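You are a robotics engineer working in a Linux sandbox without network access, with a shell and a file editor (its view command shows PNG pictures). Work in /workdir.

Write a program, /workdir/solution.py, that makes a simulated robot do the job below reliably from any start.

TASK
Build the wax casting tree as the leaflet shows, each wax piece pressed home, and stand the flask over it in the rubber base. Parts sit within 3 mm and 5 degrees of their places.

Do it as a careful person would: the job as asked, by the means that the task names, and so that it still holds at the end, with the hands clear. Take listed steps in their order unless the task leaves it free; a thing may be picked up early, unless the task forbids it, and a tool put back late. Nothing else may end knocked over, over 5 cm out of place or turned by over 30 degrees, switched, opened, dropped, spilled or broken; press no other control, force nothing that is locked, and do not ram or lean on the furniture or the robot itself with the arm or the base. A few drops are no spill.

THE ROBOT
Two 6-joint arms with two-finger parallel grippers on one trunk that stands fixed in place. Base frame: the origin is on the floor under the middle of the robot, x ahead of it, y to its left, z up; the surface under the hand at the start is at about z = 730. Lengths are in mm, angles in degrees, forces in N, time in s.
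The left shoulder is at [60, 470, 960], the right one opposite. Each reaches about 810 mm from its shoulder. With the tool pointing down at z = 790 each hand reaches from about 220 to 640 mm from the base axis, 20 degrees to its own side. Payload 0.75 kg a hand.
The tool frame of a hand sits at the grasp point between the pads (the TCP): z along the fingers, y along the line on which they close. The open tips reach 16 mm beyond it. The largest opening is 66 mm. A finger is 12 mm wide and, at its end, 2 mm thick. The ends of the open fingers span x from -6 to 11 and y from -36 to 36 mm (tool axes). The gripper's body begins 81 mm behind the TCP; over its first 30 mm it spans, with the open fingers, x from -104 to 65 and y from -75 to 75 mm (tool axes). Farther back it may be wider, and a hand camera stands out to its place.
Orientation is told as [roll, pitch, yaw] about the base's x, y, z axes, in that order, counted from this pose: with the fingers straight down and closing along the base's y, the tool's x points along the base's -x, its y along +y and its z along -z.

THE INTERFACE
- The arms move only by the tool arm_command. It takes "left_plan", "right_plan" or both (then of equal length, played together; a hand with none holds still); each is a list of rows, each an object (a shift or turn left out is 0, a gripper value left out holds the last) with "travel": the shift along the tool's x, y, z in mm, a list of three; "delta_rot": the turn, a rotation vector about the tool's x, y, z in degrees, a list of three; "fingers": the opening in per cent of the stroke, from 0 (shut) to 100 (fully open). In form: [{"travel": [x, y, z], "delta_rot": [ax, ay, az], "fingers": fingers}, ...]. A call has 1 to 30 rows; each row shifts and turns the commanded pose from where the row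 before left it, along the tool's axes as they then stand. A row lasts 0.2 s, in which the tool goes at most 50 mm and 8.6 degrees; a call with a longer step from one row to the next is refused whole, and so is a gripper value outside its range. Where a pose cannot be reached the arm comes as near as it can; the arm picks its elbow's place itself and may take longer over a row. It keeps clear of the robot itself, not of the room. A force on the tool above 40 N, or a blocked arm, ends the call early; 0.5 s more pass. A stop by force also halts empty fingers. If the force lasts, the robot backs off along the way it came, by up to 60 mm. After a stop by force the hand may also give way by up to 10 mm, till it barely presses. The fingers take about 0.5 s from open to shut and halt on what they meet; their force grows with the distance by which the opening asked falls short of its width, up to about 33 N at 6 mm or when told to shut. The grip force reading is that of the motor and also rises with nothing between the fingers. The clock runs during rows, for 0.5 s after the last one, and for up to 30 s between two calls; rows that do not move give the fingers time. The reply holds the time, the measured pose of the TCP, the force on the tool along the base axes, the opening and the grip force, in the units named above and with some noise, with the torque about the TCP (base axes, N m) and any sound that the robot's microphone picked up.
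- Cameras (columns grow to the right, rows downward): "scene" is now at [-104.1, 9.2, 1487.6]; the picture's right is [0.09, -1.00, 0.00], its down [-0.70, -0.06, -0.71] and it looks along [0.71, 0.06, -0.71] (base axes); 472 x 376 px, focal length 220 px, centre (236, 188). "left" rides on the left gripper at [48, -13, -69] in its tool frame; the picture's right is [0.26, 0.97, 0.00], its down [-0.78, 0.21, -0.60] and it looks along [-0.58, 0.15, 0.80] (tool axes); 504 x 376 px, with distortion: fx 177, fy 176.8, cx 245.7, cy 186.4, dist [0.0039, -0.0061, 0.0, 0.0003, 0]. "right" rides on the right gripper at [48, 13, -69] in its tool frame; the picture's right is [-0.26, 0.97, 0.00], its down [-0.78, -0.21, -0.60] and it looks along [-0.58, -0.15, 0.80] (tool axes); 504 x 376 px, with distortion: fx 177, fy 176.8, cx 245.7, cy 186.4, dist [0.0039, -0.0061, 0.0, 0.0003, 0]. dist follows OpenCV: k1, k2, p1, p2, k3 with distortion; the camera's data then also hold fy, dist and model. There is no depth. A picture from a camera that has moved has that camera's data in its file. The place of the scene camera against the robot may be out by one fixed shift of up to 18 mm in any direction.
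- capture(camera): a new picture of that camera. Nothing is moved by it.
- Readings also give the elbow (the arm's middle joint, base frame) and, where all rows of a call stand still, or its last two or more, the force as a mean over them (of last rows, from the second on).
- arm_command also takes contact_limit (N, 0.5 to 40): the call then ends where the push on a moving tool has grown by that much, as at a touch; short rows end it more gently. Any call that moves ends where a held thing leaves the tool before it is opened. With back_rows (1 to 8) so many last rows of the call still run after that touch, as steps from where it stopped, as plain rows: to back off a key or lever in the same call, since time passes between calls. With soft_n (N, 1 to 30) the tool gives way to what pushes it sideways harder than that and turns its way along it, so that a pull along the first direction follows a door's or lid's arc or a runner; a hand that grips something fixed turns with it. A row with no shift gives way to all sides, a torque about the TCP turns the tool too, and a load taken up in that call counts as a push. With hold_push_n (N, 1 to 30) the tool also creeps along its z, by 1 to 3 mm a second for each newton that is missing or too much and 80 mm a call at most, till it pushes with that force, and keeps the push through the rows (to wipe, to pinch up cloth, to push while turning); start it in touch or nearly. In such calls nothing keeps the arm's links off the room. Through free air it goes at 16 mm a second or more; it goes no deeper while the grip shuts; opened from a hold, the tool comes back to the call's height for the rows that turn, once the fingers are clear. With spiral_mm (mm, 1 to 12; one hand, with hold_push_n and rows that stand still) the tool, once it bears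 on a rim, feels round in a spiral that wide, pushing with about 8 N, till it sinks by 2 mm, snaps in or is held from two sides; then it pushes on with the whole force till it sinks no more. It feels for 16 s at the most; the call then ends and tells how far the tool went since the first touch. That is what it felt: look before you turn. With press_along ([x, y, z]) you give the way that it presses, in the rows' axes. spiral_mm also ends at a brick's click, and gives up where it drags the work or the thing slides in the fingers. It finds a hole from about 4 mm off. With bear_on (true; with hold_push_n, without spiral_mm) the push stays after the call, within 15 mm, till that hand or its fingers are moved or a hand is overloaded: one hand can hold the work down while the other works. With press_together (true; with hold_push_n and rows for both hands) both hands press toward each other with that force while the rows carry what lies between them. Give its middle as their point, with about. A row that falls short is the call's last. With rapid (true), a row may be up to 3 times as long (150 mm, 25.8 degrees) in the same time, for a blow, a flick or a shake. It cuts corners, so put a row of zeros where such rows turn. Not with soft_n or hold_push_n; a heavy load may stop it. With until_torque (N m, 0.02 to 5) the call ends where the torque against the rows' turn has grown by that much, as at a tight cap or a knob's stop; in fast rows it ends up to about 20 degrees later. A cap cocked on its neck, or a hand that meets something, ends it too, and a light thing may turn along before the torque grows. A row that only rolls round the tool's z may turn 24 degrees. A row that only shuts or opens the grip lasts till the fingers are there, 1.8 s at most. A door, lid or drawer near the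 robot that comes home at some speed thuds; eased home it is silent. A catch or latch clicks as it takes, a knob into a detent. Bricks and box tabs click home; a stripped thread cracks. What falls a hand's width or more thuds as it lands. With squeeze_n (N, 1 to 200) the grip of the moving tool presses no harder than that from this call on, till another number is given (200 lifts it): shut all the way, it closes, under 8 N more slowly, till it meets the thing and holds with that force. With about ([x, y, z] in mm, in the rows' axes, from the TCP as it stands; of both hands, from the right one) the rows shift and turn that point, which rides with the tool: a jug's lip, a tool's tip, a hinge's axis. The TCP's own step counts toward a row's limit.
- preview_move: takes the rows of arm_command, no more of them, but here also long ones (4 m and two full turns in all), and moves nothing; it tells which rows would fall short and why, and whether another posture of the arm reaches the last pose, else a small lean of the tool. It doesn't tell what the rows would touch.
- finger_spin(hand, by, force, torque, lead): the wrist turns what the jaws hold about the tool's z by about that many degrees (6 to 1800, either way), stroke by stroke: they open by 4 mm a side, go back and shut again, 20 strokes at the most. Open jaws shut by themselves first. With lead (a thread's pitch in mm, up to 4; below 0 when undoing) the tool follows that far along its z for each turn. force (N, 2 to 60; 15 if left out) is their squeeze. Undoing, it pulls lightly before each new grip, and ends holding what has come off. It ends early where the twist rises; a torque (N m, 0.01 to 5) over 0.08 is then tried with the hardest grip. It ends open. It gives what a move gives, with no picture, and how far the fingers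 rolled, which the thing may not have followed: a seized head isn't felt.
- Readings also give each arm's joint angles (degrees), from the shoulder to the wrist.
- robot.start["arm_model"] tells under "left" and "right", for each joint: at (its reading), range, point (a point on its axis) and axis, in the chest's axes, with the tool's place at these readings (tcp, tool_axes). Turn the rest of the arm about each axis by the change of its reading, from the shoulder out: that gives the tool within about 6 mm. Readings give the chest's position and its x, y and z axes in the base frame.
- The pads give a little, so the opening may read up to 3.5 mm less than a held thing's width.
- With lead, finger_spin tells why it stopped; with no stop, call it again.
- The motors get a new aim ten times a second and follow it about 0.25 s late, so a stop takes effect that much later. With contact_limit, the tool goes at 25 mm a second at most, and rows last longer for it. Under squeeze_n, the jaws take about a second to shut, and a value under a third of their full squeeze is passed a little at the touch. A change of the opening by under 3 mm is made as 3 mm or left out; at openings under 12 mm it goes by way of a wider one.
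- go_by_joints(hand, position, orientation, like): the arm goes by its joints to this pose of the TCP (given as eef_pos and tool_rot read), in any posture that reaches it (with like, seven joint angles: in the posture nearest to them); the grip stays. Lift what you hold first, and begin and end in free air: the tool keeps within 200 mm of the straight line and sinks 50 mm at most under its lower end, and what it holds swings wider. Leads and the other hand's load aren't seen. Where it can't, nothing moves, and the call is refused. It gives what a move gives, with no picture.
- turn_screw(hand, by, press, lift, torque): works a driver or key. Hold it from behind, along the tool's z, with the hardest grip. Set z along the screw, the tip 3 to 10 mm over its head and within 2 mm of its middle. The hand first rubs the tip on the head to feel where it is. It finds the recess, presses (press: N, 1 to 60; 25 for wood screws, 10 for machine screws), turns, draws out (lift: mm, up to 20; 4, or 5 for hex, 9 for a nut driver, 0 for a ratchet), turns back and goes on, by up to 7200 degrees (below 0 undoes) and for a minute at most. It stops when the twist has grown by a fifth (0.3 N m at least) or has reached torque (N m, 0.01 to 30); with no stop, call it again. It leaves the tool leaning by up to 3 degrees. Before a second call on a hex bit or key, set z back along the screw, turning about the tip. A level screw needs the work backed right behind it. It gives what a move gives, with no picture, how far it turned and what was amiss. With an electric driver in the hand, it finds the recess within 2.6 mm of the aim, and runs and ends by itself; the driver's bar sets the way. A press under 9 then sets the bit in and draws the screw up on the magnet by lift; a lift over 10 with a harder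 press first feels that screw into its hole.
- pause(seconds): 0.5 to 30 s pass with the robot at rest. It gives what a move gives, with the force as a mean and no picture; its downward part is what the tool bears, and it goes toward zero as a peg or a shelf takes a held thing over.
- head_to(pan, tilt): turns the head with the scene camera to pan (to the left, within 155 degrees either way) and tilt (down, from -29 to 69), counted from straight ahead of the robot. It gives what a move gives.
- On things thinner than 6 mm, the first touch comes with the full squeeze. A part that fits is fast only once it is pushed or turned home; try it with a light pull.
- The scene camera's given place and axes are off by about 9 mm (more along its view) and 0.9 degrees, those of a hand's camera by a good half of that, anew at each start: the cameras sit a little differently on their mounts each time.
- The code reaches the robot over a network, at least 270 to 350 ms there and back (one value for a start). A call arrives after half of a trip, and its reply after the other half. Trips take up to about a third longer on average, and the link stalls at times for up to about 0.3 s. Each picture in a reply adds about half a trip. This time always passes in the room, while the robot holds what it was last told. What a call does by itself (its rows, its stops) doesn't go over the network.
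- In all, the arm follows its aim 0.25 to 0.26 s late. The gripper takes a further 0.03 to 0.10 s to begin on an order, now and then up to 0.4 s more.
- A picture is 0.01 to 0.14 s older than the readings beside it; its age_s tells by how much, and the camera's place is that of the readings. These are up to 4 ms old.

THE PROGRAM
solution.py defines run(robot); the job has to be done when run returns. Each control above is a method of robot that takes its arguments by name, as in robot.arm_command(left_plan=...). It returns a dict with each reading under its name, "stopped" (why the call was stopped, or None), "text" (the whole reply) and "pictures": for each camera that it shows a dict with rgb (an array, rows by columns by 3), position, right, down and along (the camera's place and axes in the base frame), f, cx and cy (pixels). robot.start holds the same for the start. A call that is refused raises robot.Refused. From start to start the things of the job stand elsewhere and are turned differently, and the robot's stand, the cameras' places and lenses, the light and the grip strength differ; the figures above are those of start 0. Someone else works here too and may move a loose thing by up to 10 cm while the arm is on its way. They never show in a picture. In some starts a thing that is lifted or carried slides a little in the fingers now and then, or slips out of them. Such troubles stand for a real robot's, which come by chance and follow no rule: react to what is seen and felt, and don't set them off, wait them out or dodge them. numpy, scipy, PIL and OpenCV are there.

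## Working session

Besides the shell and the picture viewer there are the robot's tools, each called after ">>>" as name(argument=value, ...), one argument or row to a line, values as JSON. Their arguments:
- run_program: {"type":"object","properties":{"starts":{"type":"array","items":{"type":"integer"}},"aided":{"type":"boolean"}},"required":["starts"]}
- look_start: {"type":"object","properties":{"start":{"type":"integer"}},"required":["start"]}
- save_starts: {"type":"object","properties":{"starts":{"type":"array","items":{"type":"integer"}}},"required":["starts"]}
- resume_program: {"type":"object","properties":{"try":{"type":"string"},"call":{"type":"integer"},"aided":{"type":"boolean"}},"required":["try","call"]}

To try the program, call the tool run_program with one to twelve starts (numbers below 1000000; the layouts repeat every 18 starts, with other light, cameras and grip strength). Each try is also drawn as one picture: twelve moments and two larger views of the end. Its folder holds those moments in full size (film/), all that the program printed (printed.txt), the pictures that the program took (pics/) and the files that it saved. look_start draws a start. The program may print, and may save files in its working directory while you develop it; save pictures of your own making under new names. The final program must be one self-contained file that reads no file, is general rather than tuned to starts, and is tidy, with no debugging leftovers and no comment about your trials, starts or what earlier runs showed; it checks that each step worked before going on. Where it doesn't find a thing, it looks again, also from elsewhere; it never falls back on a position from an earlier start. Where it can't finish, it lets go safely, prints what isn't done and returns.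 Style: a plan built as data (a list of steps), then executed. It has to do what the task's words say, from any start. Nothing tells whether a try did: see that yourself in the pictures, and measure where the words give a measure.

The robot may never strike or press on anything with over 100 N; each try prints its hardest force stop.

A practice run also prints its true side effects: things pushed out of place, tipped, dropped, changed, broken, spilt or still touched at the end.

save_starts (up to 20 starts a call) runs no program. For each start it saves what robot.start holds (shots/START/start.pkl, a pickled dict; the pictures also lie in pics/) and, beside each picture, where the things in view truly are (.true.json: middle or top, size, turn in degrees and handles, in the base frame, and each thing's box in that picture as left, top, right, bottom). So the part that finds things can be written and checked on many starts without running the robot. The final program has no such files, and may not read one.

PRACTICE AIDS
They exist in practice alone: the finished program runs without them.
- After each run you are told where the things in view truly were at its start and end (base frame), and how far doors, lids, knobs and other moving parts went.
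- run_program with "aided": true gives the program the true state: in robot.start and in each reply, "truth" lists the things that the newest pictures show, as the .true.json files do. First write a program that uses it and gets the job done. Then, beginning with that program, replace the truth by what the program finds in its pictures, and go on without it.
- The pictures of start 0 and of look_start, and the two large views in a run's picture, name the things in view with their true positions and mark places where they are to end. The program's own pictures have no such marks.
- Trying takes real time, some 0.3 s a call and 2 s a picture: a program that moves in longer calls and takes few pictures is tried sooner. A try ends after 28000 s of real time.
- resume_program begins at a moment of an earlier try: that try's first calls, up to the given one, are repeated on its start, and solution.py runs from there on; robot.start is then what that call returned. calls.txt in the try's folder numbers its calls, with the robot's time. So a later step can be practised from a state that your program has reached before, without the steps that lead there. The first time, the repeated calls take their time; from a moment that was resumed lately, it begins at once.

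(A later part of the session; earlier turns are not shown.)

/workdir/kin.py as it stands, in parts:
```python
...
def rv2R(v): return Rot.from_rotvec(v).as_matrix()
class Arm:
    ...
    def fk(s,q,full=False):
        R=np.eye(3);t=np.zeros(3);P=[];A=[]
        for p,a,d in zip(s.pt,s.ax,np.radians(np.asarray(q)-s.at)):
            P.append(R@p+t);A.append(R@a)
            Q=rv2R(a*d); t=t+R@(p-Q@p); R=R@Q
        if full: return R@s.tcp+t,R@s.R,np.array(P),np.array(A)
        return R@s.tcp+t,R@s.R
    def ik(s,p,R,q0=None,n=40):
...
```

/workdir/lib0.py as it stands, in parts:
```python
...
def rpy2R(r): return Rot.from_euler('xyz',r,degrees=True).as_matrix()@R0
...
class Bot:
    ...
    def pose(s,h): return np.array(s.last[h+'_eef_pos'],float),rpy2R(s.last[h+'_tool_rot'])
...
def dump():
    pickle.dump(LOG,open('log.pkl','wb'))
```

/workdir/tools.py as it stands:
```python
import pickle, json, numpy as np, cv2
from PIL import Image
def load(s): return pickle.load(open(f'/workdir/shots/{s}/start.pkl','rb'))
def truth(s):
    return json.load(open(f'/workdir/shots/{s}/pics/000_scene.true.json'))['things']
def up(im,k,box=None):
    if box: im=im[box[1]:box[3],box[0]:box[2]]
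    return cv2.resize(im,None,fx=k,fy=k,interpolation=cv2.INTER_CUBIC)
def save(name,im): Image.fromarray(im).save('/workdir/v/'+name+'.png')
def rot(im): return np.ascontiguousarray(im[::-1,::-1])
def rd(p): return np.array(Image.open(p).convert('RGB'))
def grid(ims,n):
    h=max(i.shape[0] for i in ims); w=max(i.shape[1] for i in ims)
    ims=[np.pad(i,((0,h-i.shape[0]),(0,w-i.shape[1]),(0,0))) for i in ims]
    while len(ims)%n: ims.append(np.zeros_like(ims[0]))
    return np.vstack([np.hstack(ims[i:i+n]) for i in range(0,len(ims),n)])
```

View /workdir/v/a.png

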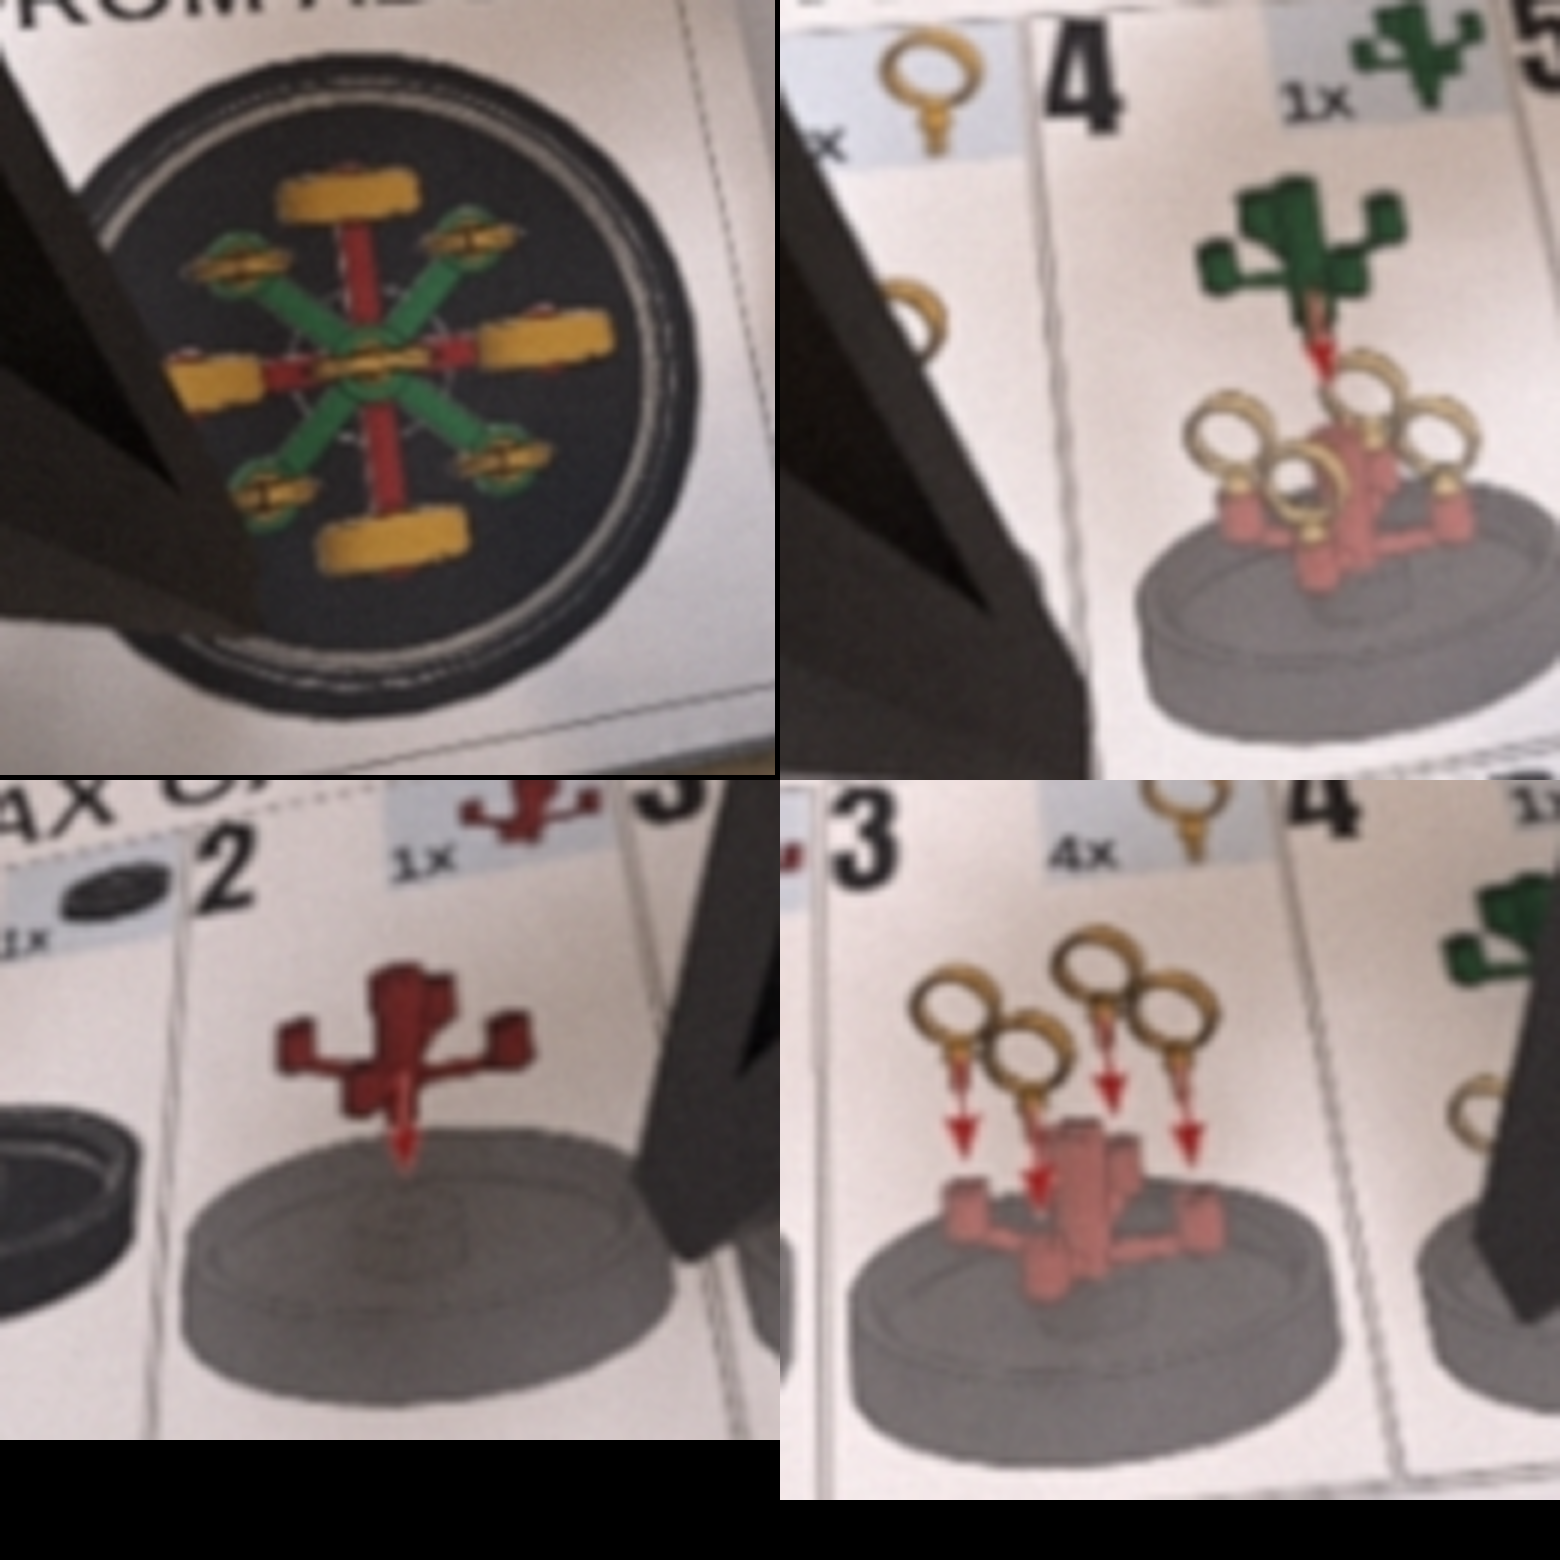

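View /workdir/v/b.png

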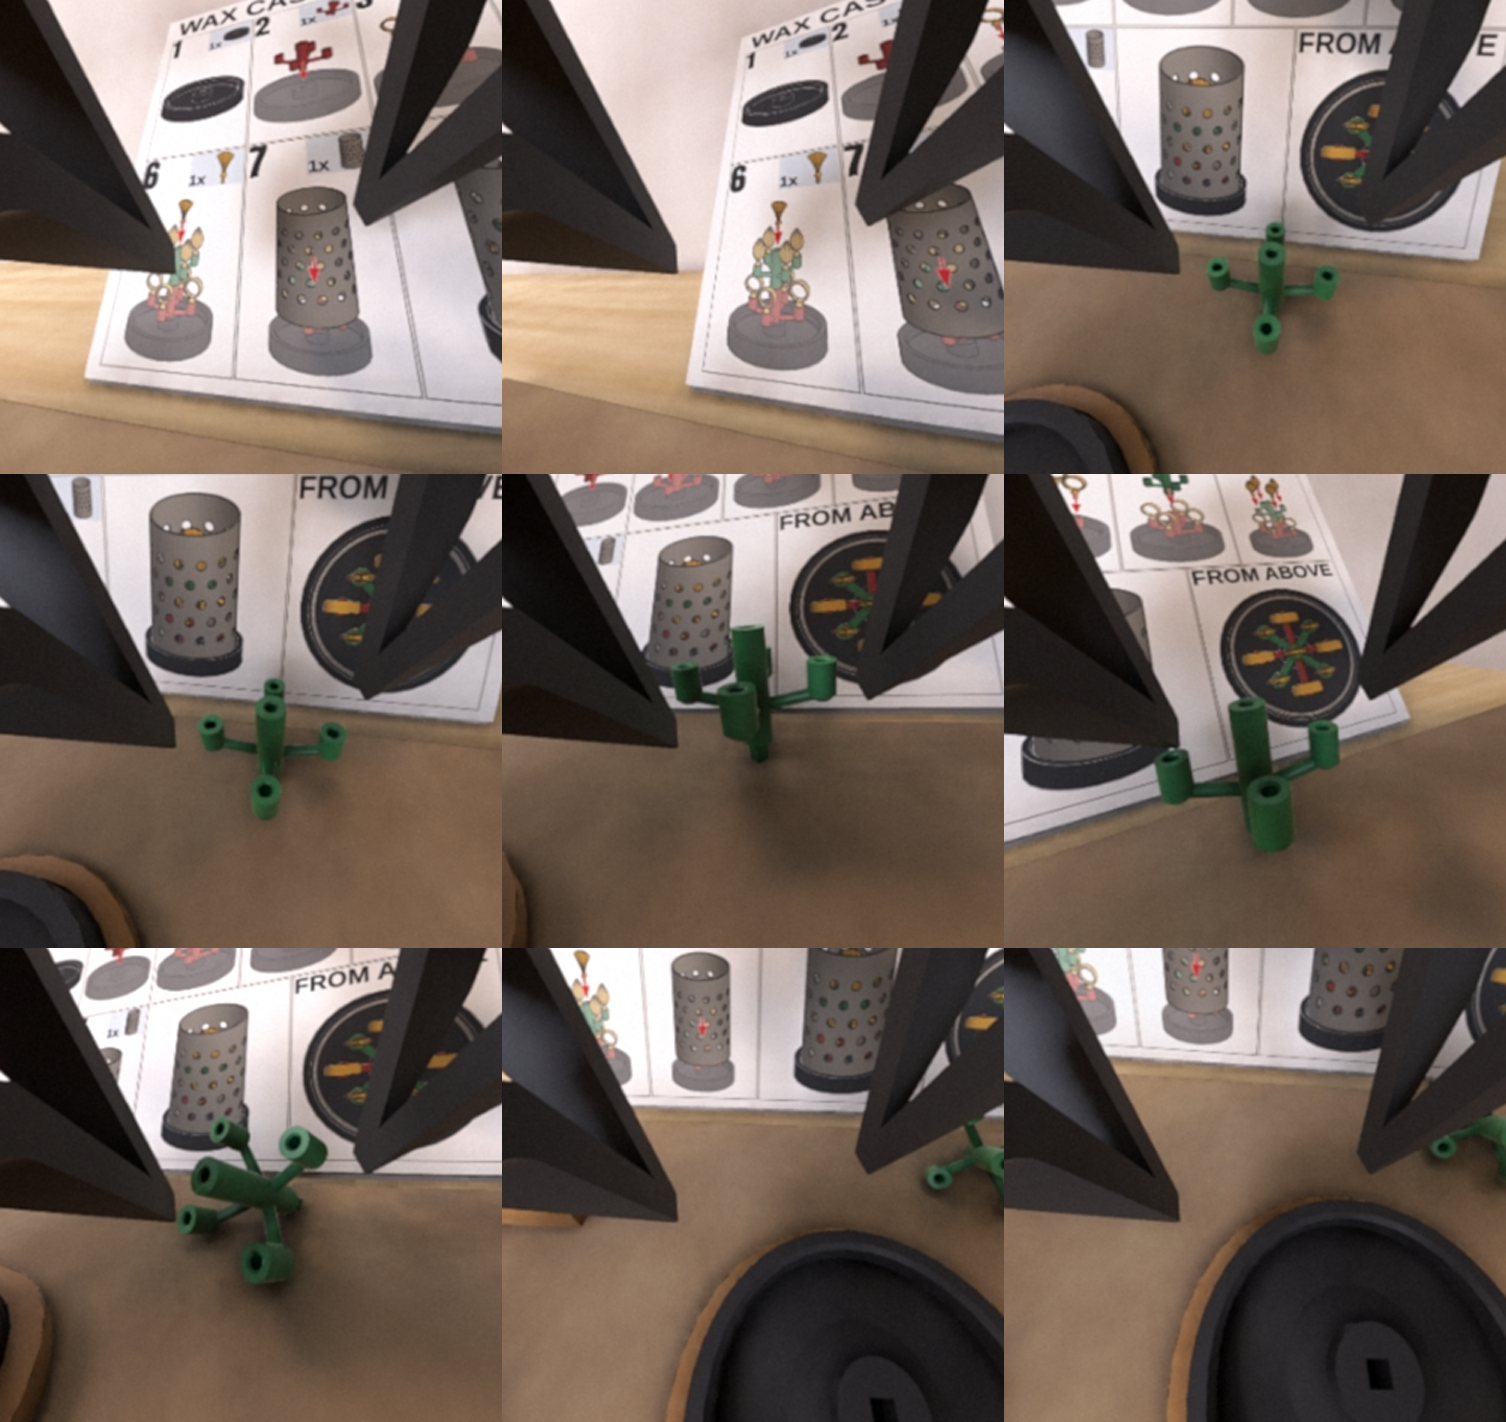

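```bash
cd /workdir; cat > e3.py <<'EOF'
def run(robot):
    b=Bot(robot)
    h='left'
    A=Arm(robot.start['arm_model'][h])
    D=[]
    def goq(q,**k):
        p,R=A.fk(q)
        rows=b.rows(h,p,R,**k)
        r=robot.arm_command(**{h+'_plan':rows}); b.last=r; b.cmd[h]=(p,R)
        qm,_=A.ik(*b.pose(h),q,n=60)
        D.append((np.array(q),qm,r['time_s'],r[h+'_force'],r[h+'_joint angles']))
        if 'reach' in r['text']: print('reach!')
    q=np.array([20,35,75,20,55,20.])
    print(A.fk(q)[0])
    goq(q)
    for j in range(6):
        for d,n in ((.35,10),(-.35,12),(.35,2)):
            for i in range(n):
                q=q.copy();q[j]+=d;goq(q)
    for i in range(3): goq(q,still=8)
    rng=np.random.default_rng(0)
    for i in range(40):
        goq(q+rng.uniform(-1,1,6)*[3,3,3,3,3,3]*(1 if i<20 else 2.5))
    pickle.dump(D,open('D.pkl','wb'))
EOF
cat lib0.py kin.py e3.py > solution.py
```

```text
(no output)
```

>>> run_program(
  starts=[15,3],
  aided=true,
)

```text
start 15: the program ran to its end; ended at 212 s after 188 calls; force stops 0; side effects: none; picture: runs/005_start15/film.png
truly, at the start (base frame, mm): steel casting flask middle [337.0, -150.0, 809.0], turned -25.0 degrees; red wax tier middle [441.0, -370.0, 762.0], turned 153.0 degrees; green wax tier middle [577.0, -210.0, 766.0], turned 137.0 degrees; beeswax ring middle [360.0, 160.0, 762.0], turned -90.0 degrees; beeswax ring middle [360.0, 110.0, 762.0], turned -90.0 degrees; beeswax ring middle [360.0, 60.0, 762.0], turned -90.0 degrees; beeswax ring middle [360.0, 10.0, 762.0], turned -90.0 degrees; beeswax leaf middle [450.0, 160.0, 765.0], turned -90.0 degrees; beeswax leaf middle [450.0, 110.0, 765.0], turned -90.0 degrees; beeswax leaf middle [450.0, 60.0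, 765.0], turned -90.0 degrees; beeswax fan middle [540.0, 60.0, 764.0], turned -90.0 degrees; rubber sprue base middle [470.0, -130.0, 750.0], turned -90.0 degrees; casting kit board middle [450.0, -130.0, 741.0], turned -90.0 degrees; striped cloth middle [465.0, 363.0, 757.0], its own corners [[564.0, 411.0, 748.0], [596.0, 366.0, 744.0], [375.0, 245.0, 730.0], [369.0, 414.0, 730.0]], 29% lying open; casting tree leaflet middle [728.0, -130.0, 863.0], turned -90.0 degrees
truly, at the end (base frame, mm): steel casting flask middle [337.0, -150.0, 809.0], turned -25.0 degrees; red wax tier middle [441.0, -370.0, 762.0], turned 153.0 degrees; green wax tier middle [577.0, -210.0, 766.0], turned 137.0 degrees; beeswax ring middle [360.0, 160.0, 762.0], turned -90.0 degrees; beeswax ring middle [360.0, 110.0, 762.0], turned -90.0 degrees; beeswax ring middle [360.0, 60.0, 762.0], turned -90.0 degrees; beeswax ring middle [360.0, 10.0, 762.0], turned -90.0 degrees; beeswax leaf middle [450.0, 160.0, 765.0], turned -90.0 degrees; beeswax leaf middle [450.0, 110.0, 765.0], turned -90.0 degrees; beeswax leaf middle [450.0, 60.0, 765.0], turned -90.0 degrees; beeswax fan middle [540.0, 60.0, 764.0], turned -90.0 degrees; striped cloth middle [465.0, 363.0, 757.0], its own corners [[564.0, 411.0, 748.0], [596.0, 366.0, 744.0], [375.0, 245.0, 730.0], [369.0, 414.0, 730.0]], 29% lying open; rubber sprue base middle [470.0, -130.0, 750.0], turned -90.0 degrees; casting kit board middle [450.0, -130.0, 741.0], turned -90.0 degrees; casting tree leaflet middle [728.0, -130.0, 863.0], turned -90.0 degrees
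[565.16461561 226.67196688 885.40167255]

start 3: the program ran to its end; ended at 228 s after 188 calls; force stops 0; side effects: none; picture: runs/005_start3/film.png
truly, at the start (base frame, mm): steel casting flask middle [494.0, -247.0, 809.0], turned -80.0 degrees; red wax tier middle [350.0, -194.0, 762.0], turned -6.0 degrees; green wax tier middle [340.0, -436.0, 748.0], turned 102.0 degrees; beeswax ring middle [310.0, 210.0, 762.0], turned -90.0 degrees; beeswax ring middle [310.0, 160.0, 762.0], turned -90.0 degrees; beeswax ring middle [310.0, 110.0, 762.0], turned -90.0 degrees; beeswax ring middle [310.0, 60.0, 762.0], turned -90.0 degrees; beeswax leaf middle [400.0, 210.0, 765.0], turned -90.0 degrees; beeswax leaf middle [400.0, 160.0, 765.0], turned -90.0 degrees; beeswax leaf middle [400.0, 110.0, 765.0], turned -90.0 degrees; beeswax leaf middle [400.0, 60.0, 765.0], turned -90.0 degrees; beeswax fan middle [490.0, 110.0, 764.0], turned -90.0 degrees; rubber sprue base middle [420.0, -80.0, 750.0], turned -90.0 degrees; casting kit board middle [400.0, -80.0, 741.0], turned -90.0 degrees; striped cloth middle [415.0, 413.0, 757.0], its own corners [[514.0, 461.0, 748.0], [546.0, 416.0, 744.0], [325.0, 295.0, 730.0], [319.0, 464.0, 730.0]], 29% lying open; casting tree leaflet middle [674.0, 12.0, 863.0], turned -91.0 degrees
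truly, at the end (base frame, mm): steel casting flask middle [494.0, -247.0, 809.0], turned -80.0 degrees; red wax tier middle [350.0, -194.0, 762.0], turned -6.0 degrees; green wax tier middle [340.0, -436.0, 748.0], turned 102.0 degrees; beeswax ring middle [310.0, 210.0, 762.0], turned -90.0 degrees; beeswax ring middle [310.0, 160.0, 762.0], turned -90.0 degrees; beeswax ring middle [310.0, 110.0, 762.0], turned -90.0 degrees; beeswax ring middle [310.0, 60.0, 762.0], turned -90.0 degrees; beeswax leaf middle [400.0, 210.0, 765.0], turned -90.0 degrees; beeswax leaf middle [400.0, 160.0, 765.0], turned -90.0 degrees; beeswax leaf middle [400.0, 110.0, 765.0], turned -90.0 degrees; beeswax leaf middle [400.0, 60.0, 765.0], turned -90.0 degrees; beeswax fan middle [490.0, 110.0, 764.0], turned -90.0 degrees; casting tree leaflet middle [674.0, 12.0, 863.0], turned -91.0 degrees; striped cloth middle [415.0, 413.0, 757.0], its own corners [[514.0, 461.0, 748.0], [546.0, 416.0, 744.0], [325.0, 295.0, 730.0], [319.0, 464.0, 730.0]], 29% lying open; rubber sprue base middle [420.0, -80.0, 750.0], turned -90.0 degrees; casting kit board middle [400.0, -80.0, 741.0], turned -90.0 degrees
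[565.13990649 226.5975701  885.29674879]
```

```bash
cd /workdir; python3 -c "import matplotlib; print(matplotlib.__version__)"; python3 -c "import numba"; which gcc g++; pip list 2>/dev/null | head -40
```

```text
Traceback (most recent call last):
  File "<string>", line 1, in <module>
    import matplotlib; print(matplotlib.__version__)
    ^^^^^^^^^^^^^^^^^
ModuleNotFoundError: No module named 'matplotlib'
Traceback (most recent call last):
  File "<string>", line 1, in <module>
    import numba
ModuleNotFoundError: No module named 'numba'
which: no gcc in (/usr/local/sbin:/usr/local/bin:/usr/sbin:/usr/bin:/sbin:/bin)
which: no g++ in (/usr/local/sbin:/usr/local/bin:/usr/sbin:/usr/bin:/sbin:/bin)
```

```bash
cd /workdir; cat >> tools.py <<'EOF'
def plot(series,w=500,h=260,title='',line=True):
    im=np.full((h,w,3),255,np.uint8)
    X=np.concatenate([s[0] for s in series]);Y=np.concatenate([s[1] for s in series])
    x0,x1,y0,y1=X.min(),X.max()+1e-9,Y.min(),Y.max()+1e-9
    f=lambda x,y:(int(45+(x-x0)/(x1-x0)*(w-55)),int(h-20-(y-y0)/(y1-y0)*(h-40)))
    for y in np.linspace(y0,y1,5):
        cv2.line(im,f(x0,y),f(x1,y),(225,225,225));cv2.putText(im,'%.2f'%y,(0,f(x0,y)[1]),0,.38,(0,0,0))
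    for x in np.linspace(x0,x1,5): cv2.putText(im,'%.1f'%x,(f(x,y0)[0]-15,h-5),0,.38,(0,0,0))
    for s,c in zip(series,[(220,0,0),(0,0,220),(0,150,0),(200,0,200),(0,160,160),(160,120,0)]*5):
        P=[f(x,y) for x,y in zip(*s)]
        for p in P: cv2.circle(im,p,2,c,-1)
        if line:
            for a,b in zip(P,P[1:]): cv2.line(im,a,b,c)
    cv2.putText(im,title,(50,12),0,.45,(0,0,0))
    return im
EOF
python3 -c "
from tools import *
np.set_printoptions(suppress=True,precision=2,linewidth=150)
DD=[pickle.load(open(f'runs/005_start{s}/D.pkl','rb')) for s in (15,3)]
ims=[]
for j in range(6):
    S=[]
    for D in DD:
        c=np.array([d[0] for d in D]);m=np.array([d[1] for d in D])
        S.append((np.arange(len(c)),(m-c)[:,j]))
    ims.append(plot(S,w=750,title='J%d err'%j))
save('a',grid(ims,2))
"
```

```text
(no output)
```

View /workdir/v/a.png

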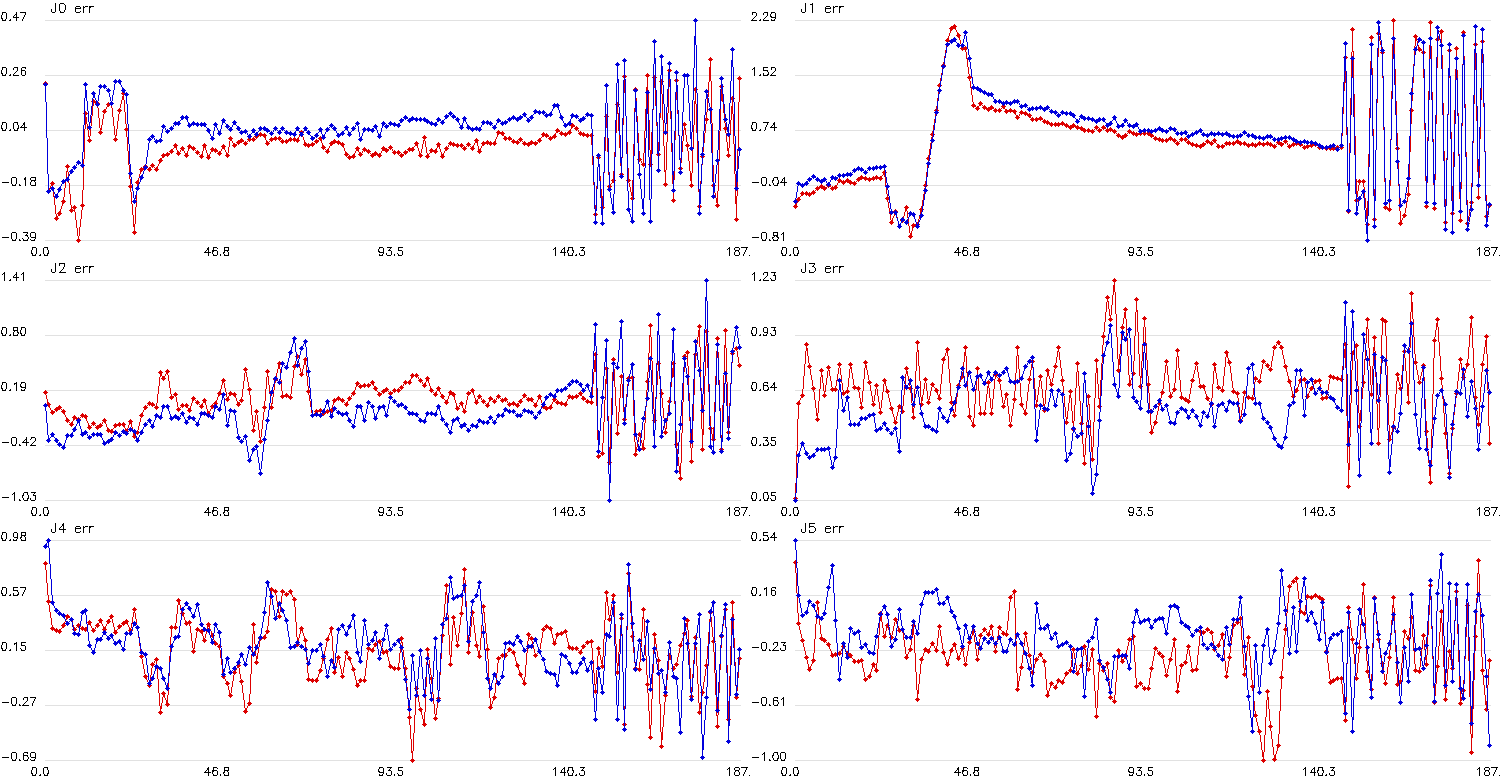

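```bash
cd /workdir; python3 -c "
from tools import *
from kin import *
from lib0 import *
np.set_printoptions(suppress=True,precision=2,linewidth=170)
for s in (15,3):
  D=pickle.load(open(f'runs/005_start{s}/D.pkl','rb'))
  A=Arm(load(s)['arm_model']['left'])
  c=np.array([d[0] for d in D]);m=np.array([d[1] for d in D])
  P=np.array([A.fk(q)[0] for q in m])
  for j in range(5):
    i0=1+24*j
    t,Q,Pp,Ax=A.fk(c[i0],True); v=np.cross(Ax[j],t-Pp[j])*np.pi/180
    dp=np.diff(P[i0-1:i0+24],axis=0)
    print(s,j,'step mm %.2f'%(np.linalg.norm(v)*.35),dp@v/np.linalg.norm(v))
  print('still',np.diff(P[144:148],axis=0).ravel())
L=pickle.load(open('runs/004_start15/log.pkl','rb'))
A=Arm(L[0][1]['arm_model']['right'])
def lean(az,th,yaw):
    a=np.radians(az)
    return rv2R(np.radians(th)*np.array([np.sin(a),-np.cos(a),0]))@rpy2R([0,0,yaw])
C=[([480,-290,950],lean(0,20,0)),([590,-290,815],lean(0,35,0)),([605,-290,805],lean(0,35,0)),([620,-290,920],lean(0,40,0)),([640,-290,910],lean(0,40,0)),([640,-210,910],lean(0,40,0)),([640,-130,910],lean(10,45,10)),([635,-50,910],lean(25,55,25)),([600,-130,830],lean(10,45,10)),([600,-40,830],lean(25,50,25)),([590,10,830],lean(30,55,30)),([520,-210,880],lean(20,20,20)),([570,-210,830],lean(20,15,20)),([570,-210,810],lean(20,15,20)),([560,-215,800],lean(20,40,20)),([565,-215,795],lean(-10,40,-10))]
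R=[r for t,r in L[1:] if t=='arm_command']
for (p,Q),r in zip(C,R):
    q=np.array(r['right_joint angles'])[A.J]
    qc,_=A.ik(np.array(p,float),Q,q)
    t,Q,Pp,Ax=A.fk(q,True)
    tau=np.cross(Ax,t-Pp)@np.array(r['right_mean force'] if 'right_mean force' in r else r['right_force'])/1000+Ax@np.array(r['right_torque'])
    print(q,q-qc,tau)
"
```

```text
15 0 step mm 3.43 [ 0.26  3.62  2.77  3.31  3.62  4.34  2.42  3.13  2.59  4.43  0.09 -4.06 -2.37 -3.44 -4.11 -3.   -3.17 -3.62 -4.25 -2.55 -3.04 -4.6   0.84  2.19]
15 1 step mm 3.44 [-0.01  1.13  5.55  1.4   4.43  4.84  1.58  4.91  3.53  4.69 -0.1  -0.42 -0.09 -0.04 -0.32 -0.23 -0.16 -1.75 -2.73 -5.73 -4.75 -3.46  0.37  0.3 ]
15 2 step mm 2.70 [ 0.25  3.91  2.49  1.65  3.11  4.24  1.13  1.33  2.98  0.84 -0.02 -0.44 -4.12 -0.41 -2.12 -5.64 -2.53 -2.82 -0.38 -3.03 -4.07 -1.75 -1.01  1.02]
15 3 step mm 1.00 [ 0.47  1.65  0.12  1.9   0.41  0.24  1.92  0.11  2.08  0.15 -0.18 -0.26 -1.55 -0.15 -2.19 -0.51 -0.57 -2.26 -0.54  0.02 -2.16 -0.22 -0.    0.19]
15 4 step mm 1.22 [ 0.66 -0.09  0.52  3.15  0.33  0.55  3.35 -0.1  -0.14  2.12 -0.38 -0.23 -2.6  -0.07 -2.71 -0.18 -0.48 -2.44 -0.06 -2.6  -1.27 -0.08 -0.13  0.02]
still [ 0.1 -0.   0.2  0.1 -0.   0.1  0.  -0.   0.1]
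3 0 step mm 3.43 [-0.19  3.27  2.91  3.58  3.76  3.57  3.76  3.53  3.62  3.17 -0.18 -4.19 -2.59 -3.58 -3.13 -3.39 -3.62 -3.85 -2.6  -3.4  -3.76 -3.71  0.44  2.5 ]
3 1 step mm 3.44 [-0.06  0.17  4.09  1.68  3.61  3.94  4.54  4.11  1.58  4.55  0.47  0.08  0.31 -0.11 -0.2  -0.24 -0.61 -2.54 -3.16 -4.59 -3.81 -0.46 -0.56  0.17]
3 2 step mm 2.70 [ 0.27  3.32  2.5   0.44  2.45  2.08  1.03  3.23  3.13  0.6   0.93 -0.55 -1.13 -1.87 -3.15 -1.21 -2.76 -2.03 -1.74 -4.64 -1.91 -2.26 -0.51 -0.45]
3 3 step mm 1.00 [ 0.15  1.32  1.09  1.16  1.39  1.62  0.12  0.16  1.54  1.7   0.4  -0.95 -1.39 -1.43 -1.28  0.01 -0.85 -1.28 -1.55 -1.05 -1.14  0.04  0.01  1.17]
3 4 step mm 1.22 [ 0.24  0.1   2.51  0.07  2.11 -0.02  2.53  0.1   2.79 -0.02 -0.01 -1.26 -0.54 -1.23 -1.11 -1.66 -0.81 -3.19  0.16 -1.1  -0.54 -2.65 -0.    1.29]
still [ 0.1 -0.1  0.2  0.1  0.   0.2  0.3 -0.1  0.1]
[ 27.1  12.1  99.6 -10.6  52.3  32.3] [ 0.01  1.35 -0.32  0.78  0.34 -0.4 ] [ 0.42  0.16 -4.09 -0.05 -2.49  0.06]
[ 23.6  34.7  95.  -36.8  21.9  54.9] [ 0.19 -0.63  0.61  0.9   0.05 -0.24] [-0.56 -0.31  3.01  0.33  1.77  0.11]
[ 22.9  38.   91.1 -35.4  21.8  52.9] [ 0.22 -0.55  0.63  0.61 -0.27  0.08] [-0.26  0.08  3.43  0.19  1.66 -0.07]
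[ 22.7  29.9  86.8 -27.5  30.8  42.3] [ 0.07  1.71  0.73  0.99 -0.4  -0.27] [ 0.29  3.94  2.45  0.3   0.27 -0.02]
[ 21.8  31.6  81.7 -25.9  31.3  39.9] [ 0.08 -0.71  0.71  1.02 -0.36 -0.41] [-0.41  0.67  4.02  0.25  2.07 -0.05]
[ 29.7  38.4  69.2 -28.7  39.9  46.8] [-0.22 -0.75  0.49  1.12 -0.2  -0.63] [-0.99  0.36  3.73  0.34  2.37  0.02]
[ 35.4  43.9  61.5 -30.1  37.   44. ] [-0.17 -0.73  0.59  0.72  0.48 -0.28] [-1.    0.23  3.63  0.17  2.86 -0.04]
[ 39.2  48.6  57.9 -31.6  22.8  38.4] [-0.22 -0.4  -0.01  1.01  0.57 -0.58] [-1.44 -0.34  3.12  0.05  2.39 -0.03]
[ 38.2  47.4  75.9 -50.   25.4  67.9] [ 0.02  2.15 -0.56  0.54 -0.21 -0.42] [ 1.25  2.4  -2.42 -0.08 -2.17  0.08]
[ 42.3  52.4  64.1 -42.4  20.1  52.6] [ 0.   -0.43  0.11  0.56  0.59  0.04] [-0.98 -1.25  2.22  0.14  1.71  0.03]
[ 45.7  56.8  58.  -48.6  17.4  56.8] [-0.01 -0.5   0.18  1.51  0.61 -1.2 ] [-1.54 -2.3   1.28 -0.08  1.6  -0.08]
[30.9 29.  88.2 -4.6 44.5 13.5] [ 0.03  1.5  -0.18  0.65 -0.12 -0.42] [ 0.34  0.54 -3.99 -0.05 -3.04 -0.03]
[27.7 41.6 71.7 -1.9 51.6  8.8] [ 0.   -0.67  0.61  0.62 -0.23 -0.15] [0.01 1.64 4.69 0.06 2.81 0.  ]
[27.7 43.4 71.6 -1.9 49.6  8.8] [-0.   -0.68 -0.24  0.71  0.32 -0.3 ] [ 0.15 -2.38 -1.49  0.06 -0.12  0.04]
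[ 29.   37.8  99.1 -48.5   7.9  55.7] [-0.08  1.78 -0.55  2.49  0.41 -1.98] [ 0.41  3.33 -1.36 -0.04 -0.51  0.  ]
[ 36.1  40.7  90.2 -57.9  32.4  92.3] [-0.1  -0.77  0.54  0.52 -0.56 -0.06] [-1.26 -0.52  2.99  0.37  1.54 -0.05]
```

```bash
cd /workdir; cat > e4.py <<'EOF'
def run(robot):
    b=Bot(robot)
    h='left'
    A=Arm(robot.start['arm_model'][h])
    D=[]
    def path(qs,tag,**k):
        rows=[]
        for q in qs:
            p,R=A.fk(q); rows+=b.rows(h,p,R,step=45,astep=8.4); b.cmd[h]=(p,R)
        r=robot.arm_command(**{h+'_plan':rows}); b.last=r
        qm,_=A.ik(*b.pose(h),q,n=60)
        D.append((tag,np.array(q),qm,b.pose(h)[0]-p))
        if 'reach' in r['text']: print('reach!')
    a=np.radians(-90)
    R=rv2R(np.radians(40)*np.array([np.sin(a),-np.cos(a),0]))@rpy2R([0,0,-90])
    q0,e=A.ik(np.array([450,0,900.]),R); print(q0,e)
    path(np.linspace(A.at,q0,22)[1:],'go')
    rng=np.random.default_rng(0)
    off=np.array([1.2,-4,2.5,2.5,2.5,2.5])
    prof={'fast1':[1,1,0],'r2':[1,1,.5,0],'r4':[1,1,.75,.5,.25,0],'r10':[1]+list(np.linspace(1,0,11)),
      'ease':[1,1,.6,.3,.15,.07,.03,0],'big':[2,2,1.5,1,.5,0],'small':[.7,.7,.35,0],
      'osc':[1,-.9,.8,-.7,.6,-.5,.45,-.4,.35,-.3,.25,-.2,.15,-.1,0],
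      'osc2':[.8,.8,-.6,-.6,.5,.5,-.4,-.4,.3,.3,-.25,-.25,.2,.2,-.1,-.1,0],
      'brake':[1,1,.6,.2,-.2,.25],'brake2':[1,1,.75,.5,.25,0,.25]}
    for n,f in prof.items():
        for i in range(12):
            q=q0+rng.uniform(-.2,.2,6)
            path([q+off*x for x in f],n)
    pickle.dump(D,open('D.pkl','wb'))
    np.set_printoptions(suppress=True,precision=2,linewidth=170)
    for n in prof:
        E=np.array([np.r_[d[2]-d[1],d[3]] for d in D if d[0]==n])[1:]
        print(n,'mean',E.mean(0),'sd',E.std(0))
EOF
cat lib0.py kin.py e4.py > solution.py
```

```text
(no output)
```

>>> run_program(
  starts=[14],
)

```text
start 14: the program ran to its end; ended at 343 s after 133 calls; force stops 0; side effects: none; picture: runs/006_start14/film.png
truly, at the start (base frame, mm): steel casting flask middle [489.0, -310.0, 809.0], turned 134.0 degrees; red wax tier middle [299.0, -233.0, 762.0], turned -68.0 degrees; green wax tier middle [304.0, -41.0, 766.0], turned 33.0 degrees; beeswax ring middle [310.0, 260.0, 762.0], turned -90.0 degrees; beeswax ring middle [310.0, 210.0, 762.0], turned -90.0 degrees; beeswax ring middle [310.0, 160.0, 762.0], turned -90.0 degrees; beeswax ring middle [310.0, 110.0, 762.0], turned -90.0 degrees; beeswax leaf middle [400.0, 260.0, 765.0], turned -90.0 degrees; beeswax leaf middle [400.0, 210.0, 765.0], turned -90.0 degrees; beeswax leaf middle [400.0, 160.0, 765.0], turned -90.0 degrees; beeswax leaf middle [400.0, 110.0, 765.0], turned -90.0 degrees; beeswax fan middle [490.0, 160.0, 764.0], turned -90.0 degrees; rubber sprue base middle [420.0, -30.0, 750.0], turned -90.0 degrees; casting kit board middle [400.0, -30.0, 741.0], turned -90.0 degrees; casting tree leaflet middle [675.0, -45.0, 863.0], turned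 -90.0 degrees; striped cloth middle [415.0, 463.0, 757.0], its own corners [[514.0, 511.0, 748.0], [546.0, 466.0, 744.0], [325.0, 345.0, 730.0], [319.0, 514.0, 730.0]], 29% lying open
truly, at the end (base frame, mm): steel casting flask middle [489.0, -310.0, 809.0], turned 134.0 degrees; red wax tier middle [299.0, -233.0, 762.0], turned -68.0 degrees; green wax tier middle [304.0, -41.0, 766.0], turned 33.0 degrees; beeswax ring middle [310.0, 260.0, 762.0], turned -90.0 degrees; beeswax ring middle [310.0, 210.0, 762.0], turned -90.0 degrees; beeswax ring middle [310.0, 160.0, 762.0], turned -90.0 degrees; beeswax ring middle [310.0, 110.0, 762.0], turned -90.0 degrees; beeswax leaf middle [400.0, 260.0, 765.0], turned -90.0 degrees; beeswax leaf middle [400.0, 210.0, 765.0], turned -90.0 degrees; beeswax leaf middle [400.0, 160.0, 765.0], turned -90.0 degrees; beeswax leaf middle [400.0, 110.0, 765.0], turned -90.0 degrees; beeswax fan middle [490.0, 160.0, 764.0], turned -90.0 degrees; rubber sprue base middle [420.0, -30.0, 750.0], turned -90.0 degrees; casting kit board middle [400.0, -30.0, 741.0], turned -90.0 degrees; casting tree leaflet middle [675.0, -45.0, 863.0], turned -90.0 degrees
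[ 41.23361236  39.29748508  70.46279837  39.86113449  48.8939672
 -69.98364601] 0.001299817226244862
fast1 mean [ 0.17 -0.7   0.69  0.04  0.32  0.16 -4.24  0.57  2.8 ] sd [0.09 0.3  0.36 0.2  0.22 0.26 0.9  1.16 1.34]
r2 mean [ 0.06 -0.62  0.33  0.03  0.61  0.22 -3.08  0.67  4.05] sd [0.11 0.2  0.2  0.17 0.16 0.22 0.64 0.84 1.03]
r4 mean [ 0.11 -0.69  0.53  0.18  0.33  0.06 -3.41  0.29  3.85] sd [0.08 0.16 0.25 0.09 0.22 0.09 0.72 0.52 0.58]
r10 mean [ 0.12 -0.6   0.26 -0.07  0.56  0.17 -3.14  0.17  4.13] sd [0.06 0.08 0.19 0.21 0.17 0.23 0.52 0.26 0.48]
ease mean [ 0.05 -0.58  0.14 -0.13  0.71  0.23 -2.63  0.58  4.46] sd [0.04 0.13 0.27 0.16 0.25 0.26 0.55 0.33 0.47]
big mean [ 0.1  -0.76  0.37 -0.19  0.74  0.42 -3.75  0.93  4.69] sd [0.1  0.14 0.25 0.2  0.22 0.26 0.95 0.51 0.64]
small mean [ 0.07 -0.71  0.48 -0.03  0.56  0.07 -3.39  1.04  3.94] sd [0.06 0.21 0.36 0.18 0.19 0.2  0.7  0.81 0.83]
osc mean [-0.13  0.76 -0.22 -0.48  0.44  0.06  0.12  2.06 -7.64] sd [0.1  0.14 0.21 0.16 0.15 0.32 0.58 0.89 1.87]
osc2 mean [-0.11  0.66 -0.2  -0.54  0.46  0.13  0.01  2.08 -6.86] sd [0.07 0.17 0.2  0.17 0.14 0.23 0.79 0.78 1.82]
brake mean [-0.22  0.47 -0.5  -0.78  0.27  0.13  2.98  2.06 -3.19] sd [0.05 0.14 0.25 0.15 0.27 0.18 0.7  0.44 0.84]
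brake2 mean [-0.12 -0.03 -0.22 -0.73  0.44  0.01  0.96  1.92  0.19] sd [0.08 0.08 0.18 0.14 0.17 0.2  0.58 0.42 0.38]
```

```bash
cd /workdir; cat > lib1.py <<'EOF'
import numpy as np, pickle, time
from scipy.spatial.transform import Rotation as Rot
R0=np.diag([-1.,1,-1])
def rpy2R(r): return Rot.from_euler('xyz',r,degrees=True).as_matrix()@R0
def R2rpy(R): return Rot.from_matrix(R@R0).as_euler('xyz',degrees=True)
def lean(az,th,yaw=None):
    a=np.radians(az)
    return rv2R(np.radians(th)*np.array([np.sin(a),-np.cos(a),0]))@rpy2R([0,0,az if yaw is None else yaw])
LOG=[]
class Hand:
    def __init__(s,robot,h):
        s.r=robot;s.h=h;s.A=Arm(robot.start['arm_model'][h]);s.take(robot.start);s.cp,s.cR=s.p,s.R;s.c=s.q.copy()
        s.mid=np.array([0,.7,0,0,.2,0]); s.band=np.array([.15,1.3,.35,.25,.3,.25])
        if not LOG: LOG.append(('start',h,robot.start))
    def take(s,r):
        s.last=r;h=s.h
        s.p=np.array(r[h+'_eef_pos']);s.R=rpy2R(r[h+'_tool_rot']);s.qr=np.array(r[h+'_joint angles'])[Arm.J]
        s.q=s.A.ik(s.p,s.R,s.qr)[0];s.gap=r[h+'_finger_gap'];s.F=np.array(r[h+'_force'])
    def send(s,cs,fingers=None,tag='',**k):
        rows=[]
        for c in cs:
            p,R=s.A.fk(c); rv=Rot.from_matrix(s.cR.T@R).as_rotvec()
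            n=int(max(1,np.ceil(np.linalg.norm(p-s.cp)/49),np.ceil(np.degrees(np.linalg.norm(rv))/8.4)));Q=s.cR
            for i in range(n):
                rows.append({'travel':(Q.T@(p-s.cp)/n).tolist(),'delta_rot':(np.degrees(rv)/n).tolist()});Q=Q@rv2R(rv/n)
                if fingers is not None: rows[-1]['fingers']=fingers
            s.cp,s.cR,s.c=p,R,np.array(c)
        for i in range(0,len(rows),30):
            r=s.r.arm_command(**{s.h+'_plan':rows[i:i+30]},**k);s.take(r);LOG.append(('move '+tag,s.h,r,s.c.copy()))
            extra=[l for l in r['text'].split('\n') if not l.startswith(('left_','right_','time','chest','head','right joints allow','left joints allow','stops so'))]
            if extra: print('  !',extra)
            if r['stopped'] or 'out of reach' in r['text']:
                s.cp,s.cR,s.c=s.p,s.R,s.q.copy();break
        return r
    def go(s,p,R,fingers=None,line=True,step=25,**k):
        p=np.array(p,float)
        q1,e=s.A.ik(p,R,s.q)
        if e>1 or q1[2]<22 or abs(q1[4])<12: print('unreach',p,e,q1.round());return False
        rv=Rot.from_matrix(s.R.T@R).as_rotvec()
        n=int(max(3,np.linalg.norm(p-s.p)/step,np.abs(q1-s.q).max()/5))
        qs=[s.q]
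        for f in np.linspace(0,1,n+1)[1:]:
            qs.append(s.A.ik(s.p+f*(p-s.p),s.R@rv2R(rv*f),qs[-1])[0] if line else s.q+f*(q1-s.q))
        qs=np.array(qs)
        cs=qs[1:]-s.mid+s.band*np.clip((qs[1:]-qs[:-1])/.1,-1,1)
        s.send(list(cs)+[cs[-1]],fingers,**k)
        return True
    def cap(s,tag='',cam=None):
        r=s.r.capture(camera=cam or s.h);LOG.append(('pic '+tag,s.h,r,s.last));return r['pictures'][cam or s.h]
def dump(): pickle.dump(LOG,open('log.pkl','wb'))
def thing(r,name): return [t for t in r['truth'] if name in t['name']]
EOF
cat > e5.py <<'EOF'
def run(robot):
    L=Hand(robot,'left');R=Hand(robot,'right')
    bx,by,_=thing(robot.start,'sprue')[0]['centre']
    rng=np.random.default_rng(int(bx+by))
    obs=[(np.array(t['centre']),t['foot_top_z'][1]) for t in robot.start['truth'] if 'flask' in t['name']]
    R.go([380,-420,960],lean(0,0),line=False)
    def see(H,p,az,th,yaw=None):
        if H.go(p,lean(az,th,yaw),line=False):
            H.cap(); print(np.round(p),az,th,'err',(H.p-p).round(1))
    see(L,[bx-60,by+250,920],-45,15)
    for i in range(36):
        az=rng.uniform(-100,10);th=rng.uniform(0,45)
        see(L,[bx+rng.uniform(-110,70),by+rng.uniform(60,290),rng.uniform(815,900)],az,th,az+rng.uniform(-15,15))
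    see(L,[bx,by+60,860],-90,35)
    for az,th,z in [(-90,45,800),(-90,30,800),(-60,40,790),(-30,40,790),(-45,20,800)]: see(L,[bx,by+10,z],az,th)
    see(L,[bx-60,by+250,920],-45,15)
    see(L,[380,420,960],0,0)
    see(R,[bx-100,by-200,940],30,10)
    for i in range(24):
        az=rng.uniform(-10,100);th=rng.uniform(0,45)
        see(R,[bx+rng.uniform(-110,20),by+rng.uniform(-200,60),rng.uniform(930,960)],az,th,az+rng.uniform(-15,15))
    see(R,[380,-420,960],0,0)
    robot.head_to(pan=0,tilt=55); R.cap('scene','scene')
    dump()
EOF
cat kin.py lib1.py e5.py > solution.py
```

```text
(no output)
```

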